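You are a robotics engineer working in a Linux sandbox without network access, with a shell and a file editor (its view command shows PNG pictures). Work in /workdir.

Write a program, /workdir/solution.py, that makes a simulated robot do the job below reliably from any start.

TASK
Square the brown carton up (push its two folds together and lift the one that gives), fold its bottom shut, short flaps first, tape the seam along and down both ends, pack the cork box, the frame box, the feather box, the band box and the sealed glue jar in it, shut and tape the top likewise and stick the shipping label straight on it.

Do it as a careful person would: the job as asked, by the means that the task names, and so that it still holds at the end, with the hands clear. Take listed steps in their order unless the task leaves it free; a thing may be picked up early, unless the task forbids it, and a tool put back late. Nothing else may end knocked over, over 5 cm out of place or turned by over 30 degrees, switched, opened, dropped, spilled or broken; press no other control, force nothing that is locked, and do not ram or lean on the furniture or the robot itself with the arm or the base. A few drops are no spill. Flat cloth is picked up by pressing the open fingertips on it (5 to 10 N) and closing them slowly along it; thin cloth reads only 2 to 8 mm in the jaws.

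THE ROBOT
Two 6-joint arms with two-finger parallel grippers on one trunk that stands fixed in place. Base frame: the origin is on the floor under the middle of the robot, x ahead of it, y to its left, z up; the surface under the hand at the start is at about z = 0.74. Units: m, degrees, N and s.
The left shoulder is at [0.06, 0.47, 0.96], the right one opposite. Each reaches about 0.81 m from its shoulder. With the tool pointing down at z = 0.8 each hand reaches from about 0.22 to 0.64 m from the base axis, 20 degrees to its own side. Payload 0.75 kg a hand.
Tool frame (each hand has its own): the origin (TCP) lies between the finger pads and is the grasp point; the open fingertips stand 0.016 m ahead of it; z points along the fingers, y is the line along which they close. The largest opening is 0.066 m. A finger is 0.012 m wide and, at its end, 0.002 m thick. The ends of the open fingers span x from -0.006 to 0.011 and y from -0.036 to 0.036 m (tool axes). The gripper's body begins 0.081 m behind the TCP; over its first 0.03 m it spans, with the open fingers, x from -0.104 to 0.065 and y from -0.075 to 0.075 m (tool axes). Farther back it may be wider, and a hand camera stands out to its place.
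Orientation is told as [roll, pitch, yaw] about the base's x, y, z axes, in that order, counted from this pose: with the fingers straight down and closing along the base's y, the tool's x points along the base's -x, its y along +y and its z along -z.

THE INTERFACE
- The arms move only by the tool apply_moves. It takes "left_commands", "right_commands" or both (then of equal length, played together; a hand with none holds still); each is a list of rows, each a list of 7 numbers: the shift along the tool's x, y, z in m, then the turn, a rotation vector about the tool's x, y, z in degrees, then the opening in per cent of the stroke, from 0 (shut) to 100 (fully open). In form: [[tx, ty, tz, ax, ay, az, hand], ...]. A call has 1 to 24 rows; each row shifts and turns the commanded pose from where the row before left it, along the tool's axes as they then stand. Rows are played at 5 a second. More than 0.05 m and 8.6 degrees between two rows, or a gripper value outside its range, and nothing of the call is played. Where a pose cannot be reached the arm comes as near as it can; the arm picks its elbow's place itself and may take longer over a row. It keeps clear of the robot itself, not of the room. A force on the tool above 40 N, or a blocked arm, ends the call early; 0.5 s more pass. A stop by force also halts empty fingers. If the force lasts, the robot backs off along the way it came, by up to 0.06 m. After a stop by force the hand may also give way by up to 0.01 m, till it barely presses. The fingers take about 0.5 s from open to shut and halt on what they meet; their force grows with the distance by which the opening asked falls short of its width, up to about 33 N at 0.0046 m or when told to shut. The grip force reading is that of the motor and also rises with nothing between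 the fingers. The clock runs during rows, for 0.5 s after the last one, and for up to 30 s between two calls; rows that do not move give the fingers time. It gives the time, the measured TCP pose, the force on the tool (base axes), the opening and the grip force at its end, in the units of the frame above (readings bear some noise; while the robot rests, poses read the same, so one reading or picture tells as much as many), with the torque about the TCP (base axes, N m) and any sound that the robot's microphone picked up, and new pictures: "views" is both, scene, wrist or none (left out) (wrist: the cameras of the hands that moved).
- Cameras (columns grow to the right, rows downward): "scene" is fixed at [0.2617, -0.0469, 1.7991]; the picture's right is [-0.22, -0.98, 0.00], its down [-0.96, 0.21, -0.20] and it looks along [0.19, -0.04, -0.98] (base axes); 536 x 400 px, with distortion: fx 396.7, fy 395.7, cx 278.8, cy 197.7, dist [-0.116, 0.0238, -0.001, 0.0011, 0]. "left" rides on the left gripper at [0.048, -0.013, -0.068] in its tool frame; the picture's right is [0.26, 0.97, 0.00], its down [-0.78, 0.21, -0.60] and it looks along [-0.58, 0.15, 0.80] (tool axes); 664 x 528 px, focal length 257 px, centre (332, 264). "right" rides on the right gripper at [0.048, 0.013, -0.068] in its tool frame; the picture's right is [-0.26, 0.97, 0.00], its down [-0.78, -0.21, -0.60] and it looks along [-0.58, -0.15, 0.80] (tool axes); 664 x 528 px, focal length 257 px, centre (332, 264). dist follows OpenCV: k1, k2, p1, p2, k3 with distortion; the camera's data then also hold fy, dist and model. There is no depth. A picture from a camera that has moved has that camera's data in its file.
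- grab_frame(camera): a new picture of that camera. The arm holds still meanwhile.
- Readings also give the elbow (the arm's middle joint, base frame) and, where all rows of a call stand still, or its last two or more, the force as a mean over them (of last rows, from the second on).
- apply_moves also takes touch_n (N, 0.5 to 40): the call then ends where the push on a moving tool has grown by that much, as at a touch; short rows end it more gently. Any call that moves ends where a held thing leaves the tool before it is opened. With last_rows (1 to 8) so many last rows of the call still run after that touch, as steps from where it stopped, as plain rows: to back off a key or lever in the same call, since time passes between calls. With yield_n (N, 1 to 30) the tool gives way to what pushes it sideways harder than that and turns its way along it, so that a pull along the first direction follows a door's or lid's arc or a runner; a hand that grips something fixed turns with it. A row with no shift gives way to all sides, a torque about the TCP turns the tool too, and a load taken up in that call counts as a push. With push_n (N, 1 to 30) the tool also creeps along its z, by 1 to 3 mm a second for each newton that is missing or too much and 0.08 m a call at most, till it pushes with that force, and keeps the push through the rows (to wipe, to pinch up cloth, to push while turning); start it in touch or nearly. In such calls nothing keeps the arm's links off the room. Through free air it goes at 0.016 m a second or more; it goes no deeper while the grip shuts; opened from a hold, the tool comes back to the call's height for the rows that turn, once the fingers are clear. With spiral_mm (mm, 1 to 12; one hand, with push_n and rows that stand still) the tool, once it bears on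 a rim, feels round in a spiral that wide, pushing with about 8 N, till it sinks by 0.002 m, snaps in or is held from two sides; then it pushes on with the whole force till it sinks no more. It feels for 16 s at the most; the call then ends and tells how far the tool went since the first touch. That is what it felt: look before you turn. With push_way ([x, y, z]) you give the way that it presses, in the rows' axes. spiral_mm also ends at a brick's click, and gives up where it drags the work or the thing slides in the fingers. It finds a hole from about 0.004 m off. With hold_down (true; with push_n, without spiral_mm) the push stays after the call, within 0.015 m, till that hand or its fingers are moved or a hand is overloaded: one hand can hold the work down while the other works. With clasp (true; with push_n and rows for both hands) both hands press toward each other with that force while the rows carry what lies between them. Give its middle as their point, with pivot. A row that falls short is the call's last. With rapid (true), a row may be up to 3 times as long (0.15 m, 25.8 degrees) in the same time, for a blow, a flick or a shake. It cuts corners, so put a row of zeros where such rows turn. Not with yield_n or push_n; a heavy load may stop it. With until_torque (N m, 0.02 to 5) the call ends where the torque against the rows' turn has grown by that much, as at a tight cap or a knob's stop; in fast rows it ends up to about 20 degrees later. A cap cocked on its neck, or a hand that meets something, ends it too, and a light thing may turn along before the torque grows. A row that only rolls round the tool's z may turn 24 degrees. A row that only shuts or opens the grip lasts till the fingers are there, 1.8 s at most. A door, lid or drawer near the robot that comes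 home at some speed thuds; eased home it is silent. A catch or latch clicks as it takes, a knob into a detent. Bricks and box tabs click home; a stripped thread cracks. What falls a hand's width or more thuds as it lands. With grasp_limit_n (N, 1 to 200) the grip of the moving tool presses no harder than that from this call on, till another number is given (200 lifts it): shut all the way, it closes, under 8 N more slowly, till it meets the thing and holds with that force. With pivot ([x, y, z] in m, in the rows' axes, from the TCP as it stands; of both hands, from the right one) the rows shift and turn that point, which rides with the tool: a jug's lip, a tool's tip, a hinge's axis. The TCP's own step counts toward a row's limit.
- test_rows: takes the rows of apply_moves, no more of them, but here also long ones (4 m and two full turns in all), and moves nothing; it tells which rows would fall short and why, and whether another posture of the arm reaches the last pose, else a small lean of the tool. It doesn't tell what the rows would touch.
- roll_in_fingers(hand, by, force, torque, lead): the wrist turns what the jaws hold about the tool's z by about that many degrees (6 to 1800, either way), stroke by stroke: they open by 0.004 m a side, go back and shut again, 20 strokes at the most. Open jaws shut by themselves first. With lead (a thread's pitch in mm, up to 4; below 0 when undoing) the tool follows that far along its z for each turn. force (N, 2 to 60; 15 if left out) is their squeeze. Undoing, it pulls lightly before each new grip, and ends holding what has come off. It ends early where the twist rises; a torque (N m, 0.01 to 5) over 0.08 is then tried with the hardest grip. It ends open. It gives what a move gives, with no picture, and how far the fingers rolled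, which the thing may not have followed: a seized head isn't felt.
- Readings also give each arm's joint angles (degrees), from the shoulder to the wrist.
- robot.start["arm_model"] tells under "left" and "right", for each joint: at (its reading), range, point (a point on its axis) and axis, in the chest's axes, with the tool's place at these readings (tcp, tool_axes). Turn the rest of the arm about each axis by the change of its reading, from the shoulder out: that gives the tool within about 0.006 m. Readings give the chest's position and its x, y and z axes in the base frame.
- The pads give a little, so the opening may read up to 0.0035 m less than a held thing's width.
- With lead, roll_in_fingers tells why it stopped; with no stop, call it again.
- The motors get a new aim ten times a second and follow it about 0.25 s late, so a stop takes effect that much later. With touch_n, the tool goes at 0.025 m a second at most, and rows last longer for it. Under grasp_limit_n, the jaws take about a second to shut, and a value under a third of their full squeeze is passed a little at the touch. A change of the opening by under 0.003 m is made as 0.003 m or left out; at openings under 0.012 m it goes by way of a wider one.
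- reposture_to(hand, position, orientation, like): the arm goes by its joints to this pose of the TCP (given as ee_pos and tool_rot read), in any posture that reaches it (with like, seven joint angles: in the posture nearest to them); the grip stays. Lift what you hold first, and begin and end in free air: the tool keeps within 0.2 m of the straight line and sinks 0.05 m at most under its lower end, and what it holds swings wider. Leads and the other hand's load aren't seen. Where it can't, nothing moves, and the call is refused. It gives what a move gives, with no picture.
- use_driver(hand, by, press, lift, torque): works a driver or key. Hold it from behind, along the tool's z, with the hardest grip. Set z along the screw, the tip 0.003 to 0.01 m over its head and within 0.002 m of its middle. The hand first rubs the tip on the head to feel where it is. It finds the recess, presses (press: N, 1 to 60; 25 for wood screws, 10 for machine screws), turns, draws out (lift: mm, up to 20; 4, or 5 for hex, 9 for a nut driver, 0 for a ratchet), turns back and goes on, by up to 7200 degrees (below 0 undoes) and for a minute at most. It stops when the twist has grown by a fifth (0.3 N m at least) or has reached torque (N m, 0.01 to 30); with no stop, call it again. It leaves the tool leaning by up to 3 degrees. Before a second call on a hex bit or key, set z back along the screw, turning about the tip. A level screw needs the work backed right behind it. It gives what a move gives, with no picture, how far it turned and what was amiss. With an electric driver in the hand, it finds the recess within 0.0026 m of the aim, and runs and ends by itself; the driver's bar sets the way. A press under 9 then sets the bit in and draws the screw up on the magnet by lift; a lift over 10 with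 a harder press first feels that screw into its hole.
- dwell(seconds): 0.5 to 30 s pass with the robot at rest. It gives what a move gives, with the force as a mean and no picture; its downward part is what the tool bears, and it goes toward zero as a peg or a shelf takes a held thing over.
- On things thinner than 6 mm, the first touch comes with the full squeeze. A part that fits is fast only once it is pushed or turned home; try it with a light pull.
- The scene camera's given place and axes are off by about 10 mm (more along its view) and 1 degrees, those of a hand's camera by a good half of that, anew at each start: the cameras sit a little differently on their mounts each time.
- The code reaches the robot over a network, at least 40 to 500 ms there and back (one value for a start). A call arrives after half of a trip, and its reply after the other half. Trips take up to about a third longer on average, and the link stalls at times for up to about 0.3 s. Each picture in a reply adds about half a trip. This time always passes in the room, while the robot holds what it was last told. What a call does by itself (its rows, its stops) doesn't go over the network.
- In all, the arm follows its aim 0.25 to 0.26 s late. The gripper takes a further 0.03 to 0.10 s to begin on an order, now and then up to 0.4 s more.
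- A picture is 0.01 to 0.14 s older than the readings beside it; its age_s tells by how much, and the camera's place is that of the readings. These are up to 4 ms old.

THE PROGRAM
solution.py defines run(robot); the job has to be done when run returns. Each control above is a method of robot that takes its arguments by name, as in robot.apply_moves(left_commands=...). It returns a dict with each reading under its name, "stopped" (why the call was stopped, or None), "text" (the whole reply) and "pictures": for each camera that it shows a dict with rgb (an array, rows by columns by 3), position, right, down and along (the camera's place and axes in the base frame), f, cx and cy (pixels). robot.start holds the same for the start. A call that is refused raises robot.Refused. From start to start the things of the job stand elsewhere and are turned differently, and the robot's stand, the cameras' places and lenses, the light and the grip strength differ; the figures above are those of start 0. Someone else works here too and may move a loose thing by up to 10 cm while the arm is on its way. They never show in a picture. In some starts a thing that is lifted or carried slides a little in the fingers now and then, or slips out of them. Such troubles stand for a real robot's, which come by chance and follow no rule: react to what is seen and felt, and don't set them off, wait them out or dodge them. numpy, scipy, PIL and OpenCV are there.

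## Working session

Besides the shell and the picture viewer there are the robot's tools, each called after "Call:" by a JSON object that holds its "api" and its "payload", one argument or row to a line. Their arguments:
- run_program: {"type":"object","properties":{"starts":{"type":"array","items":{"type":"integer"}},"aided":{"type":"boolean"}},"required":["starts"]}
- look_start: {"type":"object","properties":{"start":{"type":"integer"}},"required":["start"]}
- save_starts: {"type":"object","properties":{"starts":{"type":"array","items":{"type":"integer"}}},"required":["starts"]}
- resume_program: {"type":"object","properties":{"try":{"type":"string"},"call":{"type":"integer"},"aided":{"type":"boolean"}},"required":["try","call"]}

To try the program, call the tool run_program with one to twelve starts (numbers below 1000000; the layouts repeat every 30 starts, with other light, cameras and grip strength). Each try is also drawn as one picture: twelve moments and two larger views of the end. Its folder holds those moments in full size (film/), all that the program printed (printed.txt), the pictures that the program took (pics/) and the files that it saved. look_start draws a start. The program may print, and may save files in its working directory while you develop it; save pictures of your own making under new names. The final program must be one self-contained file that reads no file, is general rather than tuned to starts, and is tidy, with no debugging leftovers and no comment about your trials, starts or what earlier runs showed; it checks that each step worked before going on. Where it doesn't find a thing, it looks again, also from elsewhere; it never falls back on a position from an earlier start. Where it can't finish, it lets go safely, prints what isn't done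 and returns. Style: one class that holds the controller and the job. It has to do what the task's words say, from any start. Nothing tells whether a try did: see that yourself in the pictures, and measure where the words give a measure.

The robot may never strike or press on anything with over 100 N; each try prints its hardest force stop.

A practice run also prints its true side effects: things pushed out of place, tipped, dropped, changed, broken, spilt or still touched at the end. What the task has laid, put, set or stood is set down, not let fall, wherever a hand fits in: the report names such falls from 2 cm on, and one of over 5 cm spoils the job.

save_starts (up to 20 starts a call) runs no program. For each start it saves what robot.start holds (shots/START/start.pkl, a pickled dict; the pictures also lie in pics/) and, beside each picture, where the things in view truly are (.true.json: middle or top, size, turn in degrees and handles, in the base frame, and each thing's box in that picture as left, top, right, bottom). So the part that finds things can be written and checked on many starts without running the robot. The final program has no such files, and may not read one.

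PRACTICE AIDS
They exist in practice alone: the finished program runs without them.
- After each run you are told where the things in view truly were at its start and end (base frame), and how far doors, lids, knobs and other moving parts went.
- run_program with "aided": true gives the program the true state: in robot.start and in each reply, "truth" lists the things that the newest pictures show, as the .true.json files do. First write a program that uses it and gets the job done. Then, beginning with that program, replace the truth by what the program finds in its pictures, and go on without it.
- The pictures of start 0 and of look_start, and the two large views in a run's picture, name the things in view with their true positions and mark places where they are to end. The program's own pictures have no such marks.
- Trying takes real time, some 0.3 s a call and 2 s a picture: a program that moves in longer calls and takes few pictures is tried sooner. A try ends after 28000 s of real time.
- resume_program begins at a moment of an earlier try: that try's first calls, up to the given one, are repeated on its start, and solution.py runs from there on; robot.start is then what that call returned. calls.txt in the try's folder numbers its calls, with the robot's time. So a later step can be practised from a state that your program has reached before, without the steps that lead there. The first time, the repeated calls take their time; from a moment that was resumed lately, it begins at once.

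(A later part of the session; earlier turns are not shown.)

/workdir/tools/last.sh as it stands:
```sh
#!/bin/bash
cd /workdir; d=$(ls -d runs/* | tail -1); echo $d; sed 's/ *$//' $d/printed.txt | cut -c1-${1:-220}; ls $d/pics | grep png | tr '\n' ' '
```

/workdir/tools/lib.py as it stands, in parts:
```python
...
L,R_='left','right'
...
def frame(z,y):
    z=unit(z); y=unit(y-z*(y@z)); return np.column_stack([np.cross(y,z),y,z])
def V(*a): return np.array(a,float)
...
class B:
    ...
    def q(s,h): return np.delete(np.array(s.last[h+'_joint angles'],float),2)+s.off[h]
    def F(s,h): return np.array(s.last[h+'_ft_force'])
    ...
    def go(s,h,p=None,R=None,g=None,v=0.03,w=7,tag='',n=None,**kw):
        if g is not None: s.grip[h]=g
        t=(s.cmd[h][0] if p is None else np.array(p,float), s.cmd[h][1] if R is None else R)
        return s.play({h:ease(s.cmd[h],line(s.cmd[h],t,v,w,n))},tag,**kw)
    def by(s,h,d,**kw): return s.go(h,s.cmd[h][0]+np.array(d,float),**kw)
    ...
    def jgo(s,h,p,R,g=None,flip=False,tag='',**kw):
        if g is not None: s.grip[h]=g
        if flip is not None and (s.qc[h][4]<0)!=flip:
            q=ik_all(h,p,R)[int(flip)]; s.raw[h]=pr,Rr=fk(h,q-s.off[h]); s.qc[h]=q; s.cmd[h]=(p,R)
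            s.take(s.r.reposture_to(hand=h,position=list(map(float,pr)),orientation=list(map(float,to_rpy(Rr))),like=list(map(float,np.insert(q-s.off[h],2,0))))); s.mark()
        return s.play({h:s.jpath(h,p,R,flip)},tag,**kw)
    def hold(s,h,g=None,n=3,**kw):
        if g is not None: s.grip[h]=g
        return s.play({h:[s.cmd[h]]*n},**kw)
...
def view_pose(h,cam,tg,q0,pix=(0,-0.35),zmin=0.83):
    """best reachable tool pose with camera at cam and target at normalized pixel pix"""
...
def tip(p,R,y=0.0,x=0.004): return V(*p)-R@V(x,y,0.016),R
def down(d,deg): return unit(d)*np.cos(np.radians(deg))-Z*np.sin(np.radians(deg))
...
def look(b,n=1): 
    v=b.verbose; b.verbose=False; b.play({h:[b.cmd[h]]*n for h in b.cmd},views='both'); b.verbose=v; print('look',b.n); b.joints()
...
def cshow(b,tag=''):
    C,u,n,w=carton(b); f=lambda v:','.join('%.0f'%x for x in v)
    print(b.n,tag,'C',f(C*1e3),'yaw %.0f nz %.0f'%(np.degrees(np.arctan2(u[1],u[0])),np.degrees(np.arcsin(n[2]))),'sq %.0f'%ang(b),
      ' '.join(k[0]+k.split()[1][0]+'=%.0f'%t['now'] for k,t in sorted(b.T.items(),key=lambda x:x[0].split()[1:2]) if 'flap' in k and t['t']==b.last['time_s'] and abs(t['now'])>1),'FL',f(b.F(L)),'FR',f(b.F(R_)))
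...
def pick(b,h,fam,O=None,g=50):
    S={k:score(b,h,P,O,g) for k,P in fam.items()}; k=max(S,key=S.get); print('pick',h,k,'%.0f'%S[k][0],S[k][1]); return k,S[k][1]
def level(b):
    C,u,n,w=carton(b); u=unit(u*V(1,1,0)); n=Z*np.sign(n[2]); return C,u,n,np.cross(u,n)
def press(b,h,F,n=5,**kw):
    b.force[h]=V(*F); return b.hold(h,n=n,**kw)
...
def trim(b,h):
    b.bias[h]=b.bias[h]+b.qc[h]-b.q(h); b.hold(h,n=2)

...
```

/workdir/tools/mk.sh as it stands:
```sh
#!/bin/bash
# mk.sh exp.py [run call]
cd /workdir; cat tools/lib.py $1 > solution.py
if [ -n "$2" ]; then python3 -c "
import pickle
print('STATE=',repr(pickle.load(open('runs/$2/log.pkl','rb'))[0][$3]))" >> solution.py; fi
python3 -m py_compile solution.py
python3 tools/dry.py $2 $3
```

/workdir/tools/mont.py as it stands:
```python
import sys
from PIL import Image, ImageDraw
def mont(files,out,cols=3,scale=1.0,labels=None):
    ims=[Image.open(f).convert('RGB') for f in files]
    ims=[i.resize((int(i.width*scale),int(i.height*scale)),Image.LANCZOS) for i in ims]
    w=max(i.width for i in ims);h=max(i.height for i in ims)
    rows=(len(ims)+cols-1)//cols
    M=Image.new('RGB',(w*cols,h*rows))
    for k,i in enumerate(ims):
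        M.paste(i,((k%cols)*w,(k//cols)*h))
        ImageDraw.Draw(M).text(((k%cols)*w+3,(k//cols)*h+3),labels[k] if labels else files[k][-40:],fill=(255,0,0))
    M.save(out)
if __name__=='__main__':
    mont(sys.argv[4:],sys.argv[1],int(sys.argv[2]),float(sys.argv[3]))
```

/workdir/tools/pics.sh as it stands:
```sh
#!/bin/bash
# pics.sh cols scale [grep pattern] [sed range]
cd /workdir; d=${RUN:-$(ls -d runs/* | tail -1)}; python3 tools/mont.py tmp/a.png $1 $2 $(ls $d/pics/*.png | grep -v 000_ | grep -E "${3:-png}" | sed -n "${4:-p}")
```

```bash
cd /workdir; cat tools/dry.py; tools/last.sh; for e in 11 16 18 21 22 23 24 39; do echo "--- e$e"; cat exp/e$e.py; done
```

```text
import sys,pickle,io,contextlib,os,copy
sys.path.insert(0,'/workdir'); import solution as S, numpy as np
run,call=(sys.argv[1],int(sys.argv[2])) if len(sys.argv)>2 else (None,0)
class Fake:
    class Refused(Exception): pass
    def __init__(s):
        if run: s.start=dict([r for n,t,r,c in pickle.load(open(f'/workdir/runs/{run}/log.pkl','rb'))[1] if n<=call][-1]); s.start['truth']=[]
        else:
            k=getattr(S,'START',0); s.start=pickle.load(open(f'/workdir/shots/{k}/start.pkl','rb')); sys.path.insert(0,'/workdir/tools'); import lay
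            s.start['truth']=list(lay.truth(k).values())+[{'name':'red tape gun','centre':[.476,-.519,.769],'yaw':13.,'size':[.3,.13,.058],'tilt':0,'handles':[[.389,-.557,.769]]}]
        s.cur=dict(s.start); s.cur['truth']=[]
        s.pose=pickle.loads(S.STATE)['raw'] if run else {h:(np.array(s.cur[h+'_ee_pos']),S.rpy(s.cur[h+'_tool_rot'])) for h in ('left','right')}
    def apply_moves(s,**k):
        s.cur=dict(s.cur)
        for h in s.pose:
            for r in k.get(h+'_commands',[]):
                p,R=s.pose[h]; s.pose[h]=p,R=p+R@r[:3],R@S.Rot.from_rotvec(np.radians(r[3:6])).as_matrix()
                q=S.ik(h,p,R,np.delete(s.cur[h+'_joint angles'],2)); s.cur[h+'_joint angles']=np.insert(q,2,0)
        s.cur['stopped']=None
        return s.cur
    def reposture_to(s,hand,position,orientation,like):
        s.cur=dict(s.cur); s.cur[hand+'_joint angles']=like; s.pose[hand]=np.array(position),S.rpy(orientation); return s.cur
    def dwell(s,seconds): return s.cur
    def grab_frame(s,camera): return {'pictures':{camera:{'rgb':None}}}
S.DRY=True; os.chdir('/workdir/tmp'); f=io.StringIO()
with contextlib.redirect_stdout(f): S.run(Fake())
for l in f.getvalue().split('\n'):
    if l.startswith('ERR') or os.environ.get('V'): print('DRY',l.rstrip()[:250])
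runs/072_start0
{'name': 'shipping label', 'centre': [0.5727, 0.1223, 0.817], 'size': [0.076, 0.114, 0.0], 'yaw': -110.0, 'tilt': 0, 'foot_top_z': [0.814, 0.816], 't': 673.4}
pick left 1 28 False
look 322
   J bbf=90 fbf=90 ftf=1 ltf=-1 rbf=91 rw=88 insid 379,-122,913 y149 t
323 in [0.5727, 0.1223, 0.817] -110.0 0 [0.076, 0.114, 0.0] tcp [0.515  0.1385 0.8231] g 0.0331 [-6.   4.4  2.9]
look 325
   J bbf=90 fbf=90 ftf=1 rbf=91 rw=88 insid 379,-122,913 y149 t
325 shut [0.5757, 0.1233, 0.824] -107.0 0 [0.076, 0.114, 0.0] tcp [0.5186 0.1354 0.8317] g 0.0004 [-9.1  7.3 13.4]
326 pull [0.5467, 0.1363, 0.826] -105.0 2 [0.076, 0.114, 0.0] tcp [0.4897 0.1489 0.8349] g 0.0 [ 7.4 -5.2 -4.8]
look 328
   J bbf=90 fbf=90 ftf=1 rbf=91 rw=88 insid 379,-122,913 y149 t
328 out [0.4697, 0.1633, 0.831] -105.0 39 [0.076, 0.114, 0.0] tcp [0.4221 0.174  0.8642] g 0.0 [ 5.2 -4.2 -5. ]
look 330
   J bbf=90 fbf=90 ftf=1 rbf=91 rw=88 insid 379,-122,913 y149 t
330 up [0.4697, 0.1643, 1.028] -105.0 39 [0.076, 0.114, 0.0] tcp [0.4216 0.1755 1.0618] g 0.0 [ 0.2  0.4 -3.8]

367_left.png 367_right.png 367_scene.png 372_left.png 372_right.png 372_scene.png 375_left.png 375_right.png 375_scene.png 378_left.png 378_right.png 378_scene.png 380_left.png 380_right.png 380_scene.png --- e11
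def main(b):
    b.verbose=False
    move_good(b,L,'cork box',(0.32,0.125),-15); move_good(b,L,'frame box',(0.40,0.29)); b.joints()
    c,u,n=flat(b); fl=c-0.105*u; fr=c+0.256*u; m=(fl+fr)/2
    Rl=frame(down(u,60),n); Rr=frame(down(-u,88),n)
    b.jgo(L,*tip(fl-0.01*u+0.04*Z,Rl),g=100); b.go(L,*tip(fl-0.008*u+0.006*Z,Rl,x=0.0),v=0.01)
    b.jgo(R_,*tip(fr+0.015*u+0.08*Z,Rr),g=100); b.go(R_,*tip(fr+0.008*u+0.005*Z,Rr,x=0.009),v=0.01)
    b.verbose=True
    b.play({L:line(b.cmd[L],(b.cmd[L][0]+0.013*u,Rl),n=3),R_:line(b.cmd[R_],(b.cmd[R_][0]-0.017*u,Rr),n=3)})
    c0=dict(b.cmd); m1=V(0.39,-0.18,m[2]); N=20
    b.play({h:[(m+(m1-m)*k/N+rot(Z,-42*k/N)@(c0[h][0]-m),rot(Z,-42*k/N)@c0[h][1]) for k in range(1,N+1)] for h in c0}); look(b)
    u=rot(Z,-42)@u
    b.play({L:line(b.cmd[L],(b.cmd[L][0]-0.015*u,b.cmd[L][1]),n=3),R_:line(b.cmd[R_],(b.cmd[R_][0]+0.02*u,b.cmd[R_][1]),n=3)})
    b.by(L,0.06*Z); b.by(R_,0.1*Z); look(b)
--- e16
def main(b):
    b.verbose=False
    c,u,n=flat(b)
    Rr=frame(down(-u,80),-n); m=c+0.075*u
    b.jgo(R_,*tip(m+0.05*Z,Rr),g=100); b.go(R_,*tip(m+0.004*Z,Rr),v=0.01); print(b.F(R_)); p0=tippos(b,R_)
    b.by(R_,V(0.04,-0.05,0),v=0.008); print(b.F(R_),tippos(b,R_)-p0,flat(b)[0]-c); b.by(R_,V(-0.03,-0.1,0.12)); b.joints()
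    c,u,n=flat(b)
    P=c+0.01*u-0.1225*n
    Rl=rot(n,-20)@frame(down(n,50),Z)
    print(chk(b,L,*tip(P+0.004*Z,Rl),0)[0])
    b.by(L,0.08*Z)
    b.jgo(L,*tip(P-0.015*n+0.1*Z,Rl),g=0,flip=None); b.go(L,*tip(P-0.012*n+0.008*Z,Rl),v=0.01)
    b.by(L,0.017*n,v=0.004); print(tippos(b,L)-P)
    b.by(L,-0.02*Z,v=0.004); look(b); print(tippos(b,L)-P,b.F(L))
    c,u,n=flat(b); H=c+0.105*u+0.0035*Z-0.01*n
    def at(a,r=0.15,back=0):
        d=u*np.cos(np.radians(a))+Z*np.sin(np.radians(a)); o=np.cross(n,d)
        return tip(H+r*d+(0.005+back)*o,frame(down(-u,max(35,85-a*0.8)),-n),x=0)
    p,R=at(2,0.162); b.jgo(R_,p+0.05*Z,R,g=100); b.go(R_,p,v=0.01)
    for a in (2,4,8,15,25,40,50,60,70,80,90,100,110,120):
        b.go(R_,*at(a,0.143),v=0.008)
        print(b.n,a,'FL',b.F(L).round(),'FR %.0f %.0f'%(b.F(R_)@u,b.F(R_)[2]),'ang',ang(b),b.T['inside']['top'],b.T['inside']['yaw'])
        if a==15 and ang(b)<5 and b.last['truth']: look(b); return
        if a in(60,90,110,120):
            b.go(R_,*at(a-20,0.143,0.03),v=0.01); look(b)
--- e18
def main(b):
    b.verbose=False
    c,u,n=flat(b); H=c+0.105*u+0.0035*Z-0.09*n
    def at(a,r=0.15,back=0):
        d=u*np.cos(np.radians(a))+Z*np.sin(np.radians(a)); o=np.cross(n,d)
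        return tip(H+r*d+(0.005+back)*o,frame(down(-u,max(35,72-a*0.8)),-n),x=0)
    p,R=at(4,0.165); print(chk(b,R_,p,R,0)[0]); b.jgo(R_,p+0.05*Z,R,g=0); b.go(R_,p,v=0.01)
    for a in (3,5,8,15,25,40,50,60,70,80,90,100,110,120):
        b.go(R_,*at(a,0.137),v=0.008)
        print(b.n,a,'FL',b.F(L).round(),'FR %.0f %.0f'%(b.F(R_)@u,b.F(R_)[2]),end=''); b.joints()
        if a==15 and ang(b)<5 and b.last['truth']: look(b); return
        if a in(60,90,110,120):
            b.go(R_,*at(a-20,0.137,0.03),v=0.01); look(b)
--- e21
def main(b):
    b.verbose=False
    C,u,n,w=carton(b)
    b.by(R_,0.08*Z+0.05*u); b.jgo(R_,V(0.33,-0.3,1.08),rpy(0,0,30))
    b.by(L,0.02*Z-0.02*X); b.by(L,V(-0.02,0.05,0.08)); b.by(L,V(0,0.08,0.1)); b.jgo(L,V(0.3,0.25,1.05),rpy(0,0,-60)); clook(b)
    C,u,n,w=carton(b); M=np.column_stack([u,n,w])
    G=C+0.0767*w-0.11*n; R=frame(rot(Z,35)@n,-Z)
    b.jgo(R_,G-0.05*R[:,2]+0.12*Z,R,g=50); b.go(R_,G-0.05*R[:,2]); b.go(R_,G,v=0.01); b.hold(R_,0,2); clook(b)
    at=lambda C1,M1:(C1+M1@M.T@(G-C),M1@M.T@R)
    b.go(R_,*at(V(0.45,-0.15,C[2]+0.01),M),v=0.01); clook(b)
    M1=np.column_stack([-X,-Z,-Y])
    b.go(R_,*at(V(0.42,-0.12,0.92),M1),v=0.01,w=4); clook(b)
    b.go(R_,*at(V(0.42,-0.12,0.866),M1),v=0.01,w=4); clook(b)
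    b.hold(R_,60,2); b.by(R_,0.08*Z); clook(b)
--- e22
def main(b):
    b.verbose=False
    C,u,n,w=level(b); a=ang(b); G=C+0.075*(u*np.cos(np.radians(a))+w*np.sin(np.radians(a)))+0.11*Z; R=frame(down(X,70),-w); 
    b.jgo(R_,G+0.05*Z,R,g=60); b.go(R_,G,v=0.015); b.hold(R_,0,2); b.by(R_,0.015*Z)
    Q=rot(Z,85); b.go(R_,V(0.39,-0.09,C[2]+0.015)+Q@(G-C),Q@rot(w,-20)@R if 0 else Q@R,w=4); b.by(R_,-0.017*Z); b.hold(R_,60,2); b.by(R_,V(0,-0.03,0.06)); b.jgo(R_,V(0.3,-0.35,1.08),rpy(0,0,60)); clook(b,views='scene')
    def at(a,dz=0,e=(35,70)):
        d=u*np.cos(np.radians(a))+w*np.sin(np.radians(a)); o=0.075*d+0.00175*w-0.08*u; m=V(C[0],C[1],0.742+0.238+dz)
        return (m+o,frame(down(u,e[0]),w)),(m-o,frame(down(-u,e[1]),-w))
    def sweep(A):
        P=[at(a) for a in A]; b.play({L:[p[0] for p in P],R_:[p[1] for p in P]}); b.joints()
    for top in (120,140,155):
        C,u,n,w=level(b); a=ang(b)
        if DRY: u,w,C=Q@u,Q@w,V(0.39,-0.09,0)
        if a>87: break
        l,r=at(a,0.05); b.jgo(R_,*r,g=60); b.jgo(L,*l,g=60); both(b,*at(a),v=0.015); b.grip={L:0,R_:0}; clook(b)
        sweep(np.arange(a,top+1,4)); clook(b,views='scene'); sweep(np.arange(top,88,-4)); b.grip={L:80,R_:80}; clook(b,views='scene'); both(b,*at(90,0.05)); clook(b,views='scene')
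        for i in range(2): b.hold(R_,n=24); b.joints()
--- e23
def main(b):
    b.verbose=False
    C,u,n,w=level(b); D={L:u,R_:-u}
    def at(h,a,r=0.055,el=None):
        d=D[h]; H=C-0.1067*d+0.047*Z; e=Z*np.cos(np.radians(a))+d*np.sin(np.radians(a)); o=Z*np.sin(np.radians(a))-d*np.cos(np.radians(a))
        return tip(H+r*e+0.005*o,frame(down(d,el or max(45,a-70)),np.cross(Z,d)))
    for h in D: b.by(h,-0.09*D[h],g=0); b.jgo(h,*at(h,-25))
    for top in (30,60,90,110,125):
        b.play({h:[at(h,a) for a in np.arange(-20,top+1,5)] for h in D}); clook(b,top,views='scene')
        b.play({h:[at(h,a) for a in np.arange(top,-21,-10)] for h in D}); cshow(b)
        b.hold(R_,n=24); cshow(b)
    clook(b)
--- e24
def main(b):
    b.verbose=False
    C,u,n,w=level(b); D={L:u,R_:-u}
    for h in (R_,L):
        C,u,n,w=level(b); d=D[h]; H=C-0.1067*d+0.047*Z; R=frame(down(w,80),-u)
        P=[tip(H+0.022*d+0.005*w+z*Z,rot(np.cross(d,Z),a)@R) for z,a in ((0.07,20),(0.0,5),(-0.03,0))]
        b.by(h,0.05*Z); b.jgo(h,*P[0],g=100); b.go(h,*P[1],v=0.008); b.go(h,*P[2],v=0.008); clook(b)
        for g in (70,50,35,25):
            b.go(h,P[2][0]-0.022*d+d*(0.033*g/100-0.003),g=g,n=3); cshow(b,'g%d %.1f'%(g,b.last[h+'_grip_width']*1e3))
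        clook(b); b.hold(h,60,2); b.go(h,*P[1]); b.go(h,*P[0]); b.by(h,-0.1*d); clook(b)
--- e39
def main(b):
    b.verbose=False
    b.jgo(L,V(0.3,0.25,1.05),rpy(0,0,-60))
    C,u,n,w=level(b); G=C+0.0767*w+0.11*Z; R=frame(down(-u,65),-w)
    b.jgo(R_,G+0.05*Z,R,g=60); b.go(R_,G,v=0.015); b.hold(R_,0,2); b.by(R_,0.015*Z)
    Q=rot(Z,-210-np.degrees(np.arctan2(u[1],u[0]))); C1=V(0.39,-0.08,C[2]); b.go(R_,C1+0.015*Z+Q@(G-C),Q@R,w=4); b.by(R_,-0.017*Z); b.hold(R_,60,2); b.by(R_,0.05*Z); b.by(R_,-0.1*Y); clook(b,views='scene')
    C,u,n,w=level(b)
    if DRY: C,u=C1,hd(150)
    long_flaps(b,C,u)
    b.jgo(R_,V(0.35,-0.55,1.05),rpy(0,0,0)); clook(b); gun_pick(b)
```

```bash
cd /workdir; for e in 40 44 45 46; do echo "--- e$e"; cat exp/e$e.py; done; ls runs/072_start0 runs/072_start0/film; tail -5 runs/072_start0/calls.txt
```

```text
--- e40
def main(b):
    b.verbose=False
    C,u,n,w=level(b); tape(b,C,u,-15)
    b.by(R_,0.2*w); b.jgo(L,V(.3,.3,1.05),rpy(0,0,-40)); gun_put(b); T=C+0.0523*Z
    for s in (1,-1):
        b.jgo(R_,V(0.35,-0.4,1.05),rpy(0,0,0)); b.jgo(R_,*view_pose(R_,T+0.24*s*u+0.08*w+0.12*Z,T+0.09*s*u,b.q(R_),zmin=0.95,pix=(0,-0.55)),g=100,flip=None); clook(b)
--- e44
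def main(b):
    b.verbose=False
    C,u,n,w=level(b); H=(L,R_); m=np.cross(Z,u); S={L:1,R_:-1}
    def at(h,C,Q,gap=0): return tip(C+Q@(S[h]*(0.1085+gap)*u+0.038*m+0.025*Z),Q@frame(-S[h]*u,S[h]*unit(Z*.3-m)*k))
    k=1
    if at(L,C,np.eye(3))[1][2,0]>0: k=-1
    I=np.eye(3)
    def sq(F): b.force[L]=-F*u; b.force[R_]=F*u; b.play({h:[b.cmd[h]]*5 for h in H})
    both(b,*[(b.cmd[h][0]+S[h]*.012*u,b.cmd[h][1]) for h in H]); b.grip={L:80,R_:80}; b.by(L,.03*u+.2*Z); b.jgo(L,b.cmd[L][0],frame(down(-u,30),b.cmd[L][1][:,1])); b.jgo(L,b.cmd[L][0],at(L,C,I)[1],flip=True); b.go(L,*at(L,C,I,.02)); both(b,*[at(h,C,I,.012) for h in H]); both(b,*[at(h,C,I) for h in H],v=.003); sq(18); clook(b)
    C=V(.42,-.13,C[2]); Q=rot(Z,-22); b.force={h:Q@b.force[h] for h in H}; both(b,*[at(h,C,Q) for h in H],v=.006,w=2); u=Q@u; m=Q@m; w=Q@w; ax=np.cross(m,Z); P=[]
    for a in np.r_[0,0,0,np.arange(0,91,3),90,90,90]:
        Q=rot(ax,a); low=max(-(Q@(x*m+z*Z))[2] for x in (-.0785,.0785) for z in (-.126,.0523)); P.append((V(C[0],C[1],.742+low+min(.015,.005*len(P),.005*(36-len(P))))+V(.04,0,0)*a/90,Q))
    for i in range(0,len(P),10): b.play({h:[at(h,c,Q) for c,Q in P[i:i+10]] for h in H},views='scene'); cshow(b)
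    sq(0); both(b,*[at(h,*P[-1],.02) for h in H],v=.006); both(b,*[(b.cmd[h][0]+.13*Z,b.cmd[h][1]) for h in H]); clook(b)
    b.jgo(L,V(0.3,0.25,1.05),rpy(0,0,-60)); b.jgo(R_,V(0.33,-0.35,1.08),rpy(0,0,30))
    C,u,n,w=carton(b)
    if DRY: C,Q=P[-1]; n=Q@n; w=Q@w
    M=np.column_stack([u,n,w]); G=C+0.0767*Z+0.11*n; R=frame(rot(Z,0)@-n,-Z)
    b.jgo(R_,G-0.04*R[:,2]+0.1*Z,R,g=50); b.go(R_,G-0.04*R[:,2]); b.go(R_,G,v=0.01); b.hold(R_,0,2); clook(b)
    at=lambda C1,M1:(C1+M1@M.T@(G-C),M1@M.T@R)
    b.go(R_,*at(C+0.02*Z,M),v=0.01); cshow(b)
    b.go(R_,*at(V(0.42,-0.15,0.87),np.column_stack([u,Z,np.cross(u,Z)])),v=0.01,w=4); cshow(b)
    M1=np.column_stack([hd(140),Z,np.cross(hd(140),Z)])
    b.go(R_,*at(V(0.38,-0.15,0.85),M1),v=0.01,w=4); clook(b)
    b.go(R_,*at(V(0.38,-0.15,0.794),M1),v=0.01,w=4); cshow(b)
    b.hold(R_,60,2); b.by(R_,0.08*Z); clook(b)
--- e45
def main(b):
    b.verbose=False
    b.jgo(L,V(0.3,0.25,1.05),rpy(0,0,-60)); b.jgo(R_,V(0.33,-0.35,1.08),rpy(0,0,30))
    C,u,n,w=carton(b)
    M=np.column_stack([u,n,w]); G=C+0.0767*Z+0.11*n; R=frame(rot(Z,0)@-n,-Z)
    b.jgo(R_,G-0.04*R[:,2]+0.1*Z,R,g=50); b.go(R_,G-0.04*R[:,2]); b.go(R_,G,v=0.01); b.hold(R_,0,2); clook(b)
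    at=lambda C1,M1:(C1+M1@M.T@(G-C),M1@M.T@R)
    b.go(R_,*at(C+0.06*Z,M),v=0.01); cshow(b)
    b.go(R_,*at(V(0.42,-0.15,0.89),np.column_stack([u,Z,np.cross(u,Z)])),v=0.01,w=4); cshow(b)
    M1=np.column_stack([hd(95),Z,np.cross(hd(95),Z)])
    b.go(R_,*at(V(0.38,-0.13,0.85),M1),v=0.01,w=4); clook(b)
    b.go(R_,*at(V(0.38,-0.13,0.794),M1),v=0.01,w=4); cshow(b)
    b.hold(R_,60,2); b.by(R_,0.08*Z); clook(b)
--- e46
def main(b):
    b.verbose=False
    C,u,n,w=level(b); D={L:-u,R_:u}
    def at(h,a,r=0.05,el=None):
        d=D[h]; return tip(flap_pt(C,d,.1067,.047,a,r,.005),frame(down(d,el or max(45,a-70)),np.cross(Z,d)))
    for i in range(10):
        b.play({L:[at(L,a) for a in np.arange(115,39,-10)]},views='scene' if i%3==0 else None); cshow(b,i)
        b.play({L:[at(L,a) for a in np.arange(45,116,10)]})
    for i in range(3):
        b.play({h:[at(h,a) for a in np.arange(115,39,-10)] for h in D}); cshow(b,'both %.0f'%b.last['time_s'])
        b.hold(R_,n=24); b.hold(R_,n=24); cshow(b,'later')
        b.play({h:[at(h,a) for a in np.arange(45,116,10)] for h in D})
        for j in range(3): b.take(b.r.dwell(seconds=30)); b.mark()
    b.play({h:[at(h,a) for a in np.arange(115,39,-10)] for h in D}); cshow(b,'both %.0f'%b.last['time_s'])
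    for j in range(3): b.take(b.r.dwell(seconds=30)); b.mark(); cshow(b,'rest')
runs/072_start0:
calls.txt
film
film.png
log.pkl
pics
printed.txt
solution.py

runs/072_start0/film:
00_0s.png
01_40s.png
02_80s.png
03_103s.png
04_147s.png
05_207s.png
06_292s.png
07_411s.png
08_565s.png
09_661s.png
10_689s.png
11_699s.png
326 691.6 s apply_moves
327 694.2 s apply_moves
328 695.1 s apply_moves
329 697.8 s apply_moves
330 698.6 s apply_moves
```

View /workdir/start0/pics/000_scene.png

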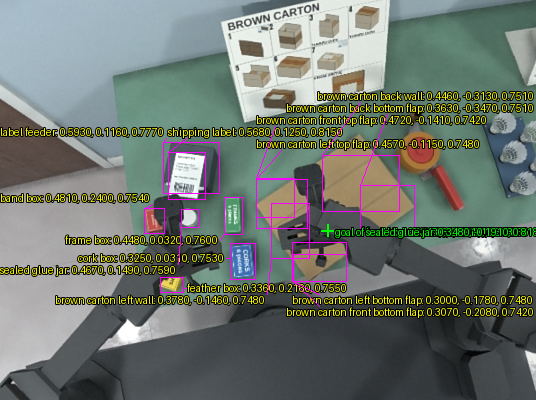

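```bash
cd /workdir; cat > exp/e50.py <<'EOF'
def main(b):
    b.verbose=False
    C,u,n,w=level(b); m=np.cross(Z,u); T=C+.0523*Z-0.028*m
    def sh(tag):
        t=b.T['shipping label']; d=V(*t['centre'])-T
        print(b.n,tag,'u,m,z',(V(d@u,d@m,d[2])*1e3).round(),t['yaw'],t.get('tilt'),t.get('foot_top_z'),'g',b.last['left_grip_width'],b.F(L),b.F(R_),'OLD'*(t['t']!=b.last['time_s']))
    k=np.sign(b.cmd[L][1][2,1]); R=frame(down(-u,25),k*Z)
    b.by(R_,V(0,-.1,.1)); b.jgo(R_,*view_pose(R_,T-.02*u-.17*m+.1*Z,T,b.q(R_),zmin=.96,pix=(0,-.55)),flip=None)
    b.go(L,*tip(T+.022*u+.1*Z,R)); trim(b,L); look(b); sh('over')
    for s,z in ((.022,.064),(.033,.045),(.041,.025),(.044,.012)):
        b.go(L,*tip(T+s*u+z*Z,R),v=.005); look(b); sh(z)
    Rr=frame(down(u,75),m)
    k,f=pick(b,R_,{k:[tip(T+z*Z,frame(down(u,75),k*m)) for z in (0,.05)] for k in (1,-1)}); Rr=frame(down(u,75),k*m)
    b.jgo(R_,*tip(T-.03*u+.05*Z,Rr),g=60,flip=f); b.go(R_,*tip(T-.03*u,Rr),v=.005); press(b,R_,-12*Z); look(b); sh('pressed')
    b.hold(L,15,2); b.by(L,.03*u,v=.005); look(b); sh('out'); b.by(L,.1*u+.05*Z); look(b); sh('away')
    press(b,R_,0*Z); b.by(R_,.03*Z); look(b); sh('lifted'); b.go(R_,*tip(T+.04*u+.03*Z,Rr)); b.go(R_,*tip(T+.04*u,Rr),v=.005); press(b,R_,-12*Z); press(b,R_,0*Z); b.by(R_,.08*Z); look(b); sh('end'); cshow(b)
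EOF
tools/mk.sh exp/e50.py 072_start0 330
```

```text
DRY ERR TypeError('Value after * must be an iterable, not NoneType') [177, 400]
```

```bash
cd /workdir; sed -i 's/T-.02\*u-.17\*m+.1\*Z/T-.12*u+.12*m+.12*Z/' exp/e50.py; tools/mk.sh exp/e50.py 072_start0 330
```

```text
(no output)
```

Call:
{"api": "resume_program", "payload": {
  "try": "072_start0",
  "call": 330,
  "aided": true
}}

```text
start 0: the program ran to its end; ended at 749 s after 31 calls; force stops 0; side effects: none; picture: runs/073_start0/film.png
truly, at the start (base frame, m): brown carton middle [0.39, -0.174, 0.742], turned -68.0 degrees; cork box middle [0.325, 0.031, 0.753], turned 174.0 degrees; brown carton inside top [0.348, -0.191, 0.818], turned -68.0 degrees; frame box middle [0.448, 0.032, 0.76], turned 171.0 degrees; feather box middle [0.336, 0.216, 0.755], turned 150.0 degrees; band box middle [0.481, 0.24, 0.754], turned 179.0 degrees; sealed glue jar middle [0.467, 0.149, 0.759], turned -27.0 degrees; shipping label middle [0.568, 0.125, 0.815], turned -110.0 degrees; brown carton left bottom flap middle [0.3, -0.178, 0.748], turned to 0.0 degrees (shut 90.0, open 0.0); brown carton left wall middle [0.378, -0.146, 0.748], turned to 2.0 degrees (shut 90.0, open 0.0); brown carton front bottom flap middle [0.307, -0.208, 0.742], turned to 0.0 degrees (shut 90.0, open 0.0); brown carton left top flap middle [0.457, -0.115, 0.748], turned to 0.0 degrees (shut 90.0, open 0.0); brown carton front top flap middle [0.472, -0.141, 0.742], turned to 0.0 degrees (shut 90.0, open 0.0); brown carton back bottom flap middle [0.363, -0.347, 0.751], turned to 0.0 degrees (shut 90.0, open 0.0); brown carton back wall middle [0.446, -0.313, 0.751], turned to 178.0 degrees (shut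 90.0, open 0.0); label feeder middle [0.593, 0.116, 0.777], turned -110.0 degrees
truly, at the end (base frame, m): brown carton middle [0.415, -0.05, 0.866], turned 149.0 degrees; cork box middle [0.315, 0.128, 0.753], turned 159.0 degrees; brown carton inside top [0.375, -0.116, 0.911], turned 149.0 degrees; frame box middle [0.393, 0.291, 0.76], turned 172.0 degrees; feather box middle [0.336, 0.216, 0.755], turned 150.0 degrees; band box middle [0.481, 0.24, 0.754], turned 179.0 degrees; sealed glue jar middle [0.467, 0.149, 0.759], turned -27.0 degrees; shipping label middle [0.388, -0.09, 0.919], turned -117.0 degrees; brown carton front bottom flap middle [0.395, -0.083, 0.917], turned to 90.4 degrees (shut 90.0, open 0.0); brown carton right bottom flap middle [0.313, -0.08, 0.913], turned to 90.7 degrees (shut 90.0, open 0.0); brown carton back bottom flap middle [0.349, -0.146, 0.917], turned to 90.3 degrees (shut 90.0, open 0.0); brown carton right wall middle [0.281, -0.059, 0.866], turned to 87.7 degrees (shut 90.0, open 0.0); brown carton back wall middle [0.33, -0.178, 0.866], turned to 92.3 degrees (shut 90.0, open 0.0); brown carton right top flap middle [0.281, -0.059, 0.782], turned to 0.4 degrees (shut 90.0, open 0.0); brown carton back top flap middle [0.329, -0.179, 0.778], turned to -0.8 degrees (shut 90.0, open 0.0); label feeder middle [0.593, 0.116, 0.777], turned -110.0 degrees
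truly, parts that move: brown carton left bottom flap turns from 90 (shut) to 0 (open) degrees: 0 at the start, 0 to 93.6 on the way, 93.5 at the end; brown carton left wall turns from 90 (shut) to 0 (open) degrees: 2 at the start, 2 to 87.7 on the way, 87.7 at the end; brown carton front bottom flap turns from 90 (shut) to 0 (open) degrees: 0 at the start, 0 to 90.4 on the way, 90.4 at the end; brown carton left top flap turns from 90 (shut) to 0 (open) degrees: 0 at the start, -0.7 to 0 on the way, -0.7 at the end; brown carton front top flap turns from 90 (shut) to 0 (open) degrees: 0 at the start, 0 to 0.9 on the way, 0.9 at the end; brown carton back bottom flap turns from 90 (shut) to 0 (open) degrees: 0 at the start, 0 to 90.3 on the way, 90.3 at the end; brown carton back wall turns from 90 (shut) to 0 (open) degrees: 178 at the start, 92.3 to 178 on the way, 92.3 at the end; brown carton right bottom flap turns from 90 (shut) to 0 (open) degrees: 90.9 at the start, 90.6 to 90.9 on the way, 90.7 at the end
```

```bash
cd /workdir; tools/last.sh; tools/pics.sh 4 0.55 right
```

```text
runs/073_start0
look 335
   J bbf=90 bw=92 fbf=90 lbf=94 ltf=-1 lw=88 rbf=91 rw=88 insid 379,-122,913 y149 t
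335 over u,m,z [-14.  -3.  73.] -116.0 39 [0.959, 1.025] g 0.0 [-1.4  5.4  1. ] [ 9.3  1.7 -1.3]
look 337
   J bbf=90 bw=92 fbf=90 lbf=94 ltf=-1 lw=88 rbf=91 rw=88 insid 379,-122,913 y149 t
337 0.064 u,m,z [-15.   2.  39.] -117.0 39 [0.925, 0.992] g 0.0 [-0.3 -2.5  3.6] [ 9.   2.4 -0.6]
look 339
   J bbf=90 bw=92 fbf=90 lbf=94 ltf=-1 lw=88 rbf=91 rw=88 insid 379,-122,913 y149 t
339 0.045 u,m,z [-10.  -1.  26.] -117.0 29 [0.919, 0.971] g 0.0 [ 1.2 -2.4  1.8] [ 8.2  3.8 -0.3]
look 341
   J bbf=90 bw=92 fbf=90 lbf=94 ltf=-1 lw=88 rbf=91 rw=88 insid 379,-122,913 y149 t
341 0.025 u,m,z [-4. -0. 16.] -117.0 17 [0.919, 0.952] g 0.0 [ 0.6 -2.   2.9] [ 8.   3.  -0.1]
look 343
   J bbf=90 fbf=90 lbf=94 ltf=-1 lw=88 rbf=91 rw=88 insid 378,-121,913 y149 t
343 0.012 u,m,z [-2. -2. 10.] -117.0 5 [0.919, 0.94] g 0.0 [ 1.6 -1.6  2.8] [ 8.1  3.3 -1.6]
pick right 1 22 False
look 347
   J bbf=90 fbf=90 lbf=94 rbf=91 rw=88 insid 379,-120,913 y149 t
347 pressed u,m,z [-2. -2. 10.] -117.0 6 [0.918, 0.939] g 0.0 [ 2.3 -1.2  2.3] [-2.4 -1.9 24.4]
look 350
   J bbf=90 fbf=90 lbf=94 rbf=91 rw=88 insid 379,-120,913 y149 t
350 out u,m,z [-1. -3.  2.] -117.0 0 [0.918, 0.925] g 0.0101 [ 2.7 -9.4 -2.3] [-1.6 -2.  23.7]
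look 352
   J bbf=90 fbf=90 lbf=94 rbf=91 rw=88 insid 379,-120,913 y149 t
352 away u,m,z [-1. -3.  2.] -117.0 0 [0.918, 0.924] g 0.0101 [ 0.7 -8.8 -1.6] [-1.3 -1.8 23.9]
look 355
   J bbf=90 bw=92 fbf=90 rbf=91 rw=88 insid 379,-120,913 y149 t
355 lifted u,m,z [-1. -3.  0.] -117.0 0 [0.918, 0.92] g 0.0101 [-0.3 -8.2 -2.1] [-2.7 -1.7 -3.6]
look 361
   J bbf=90 btf=-1 bw=92 fbf=90 rbf=91 rw=88 insid 380,-119,913 y149 t
361 end u,m,z [-0. -4.  0.] -117.0 0 [0.918, 0.919] g 0.0101 [ 1.4 -8.2 -2.4] [-5.6 -6.  -4.5]
361  C 377,-117,868 yaw 149 nz -90 sq 88 fb=90 bb=90 rb=91 FL 1,-8,-2 FR -6,-6,-4

382_left.png 382_right.png 382_scene.png 387_left.png 387_right.png 387_scene.png 389_left.png 389_right.png 389_scene.png 391_left.png 391_right.png 391_scene.png 393_left.png 393_right.png 393_scene.png 395_left.png 395_right.png 395_scene.png 399_left.png 399_right.png 399_scene.png 402_left.png 402_right.png 402_scene.png 404_left.png 404_right.png 404_scene.png 407_left.png 407_right.png 407_scene.png 413_left.png 413_right.png 413_scene.png 
```

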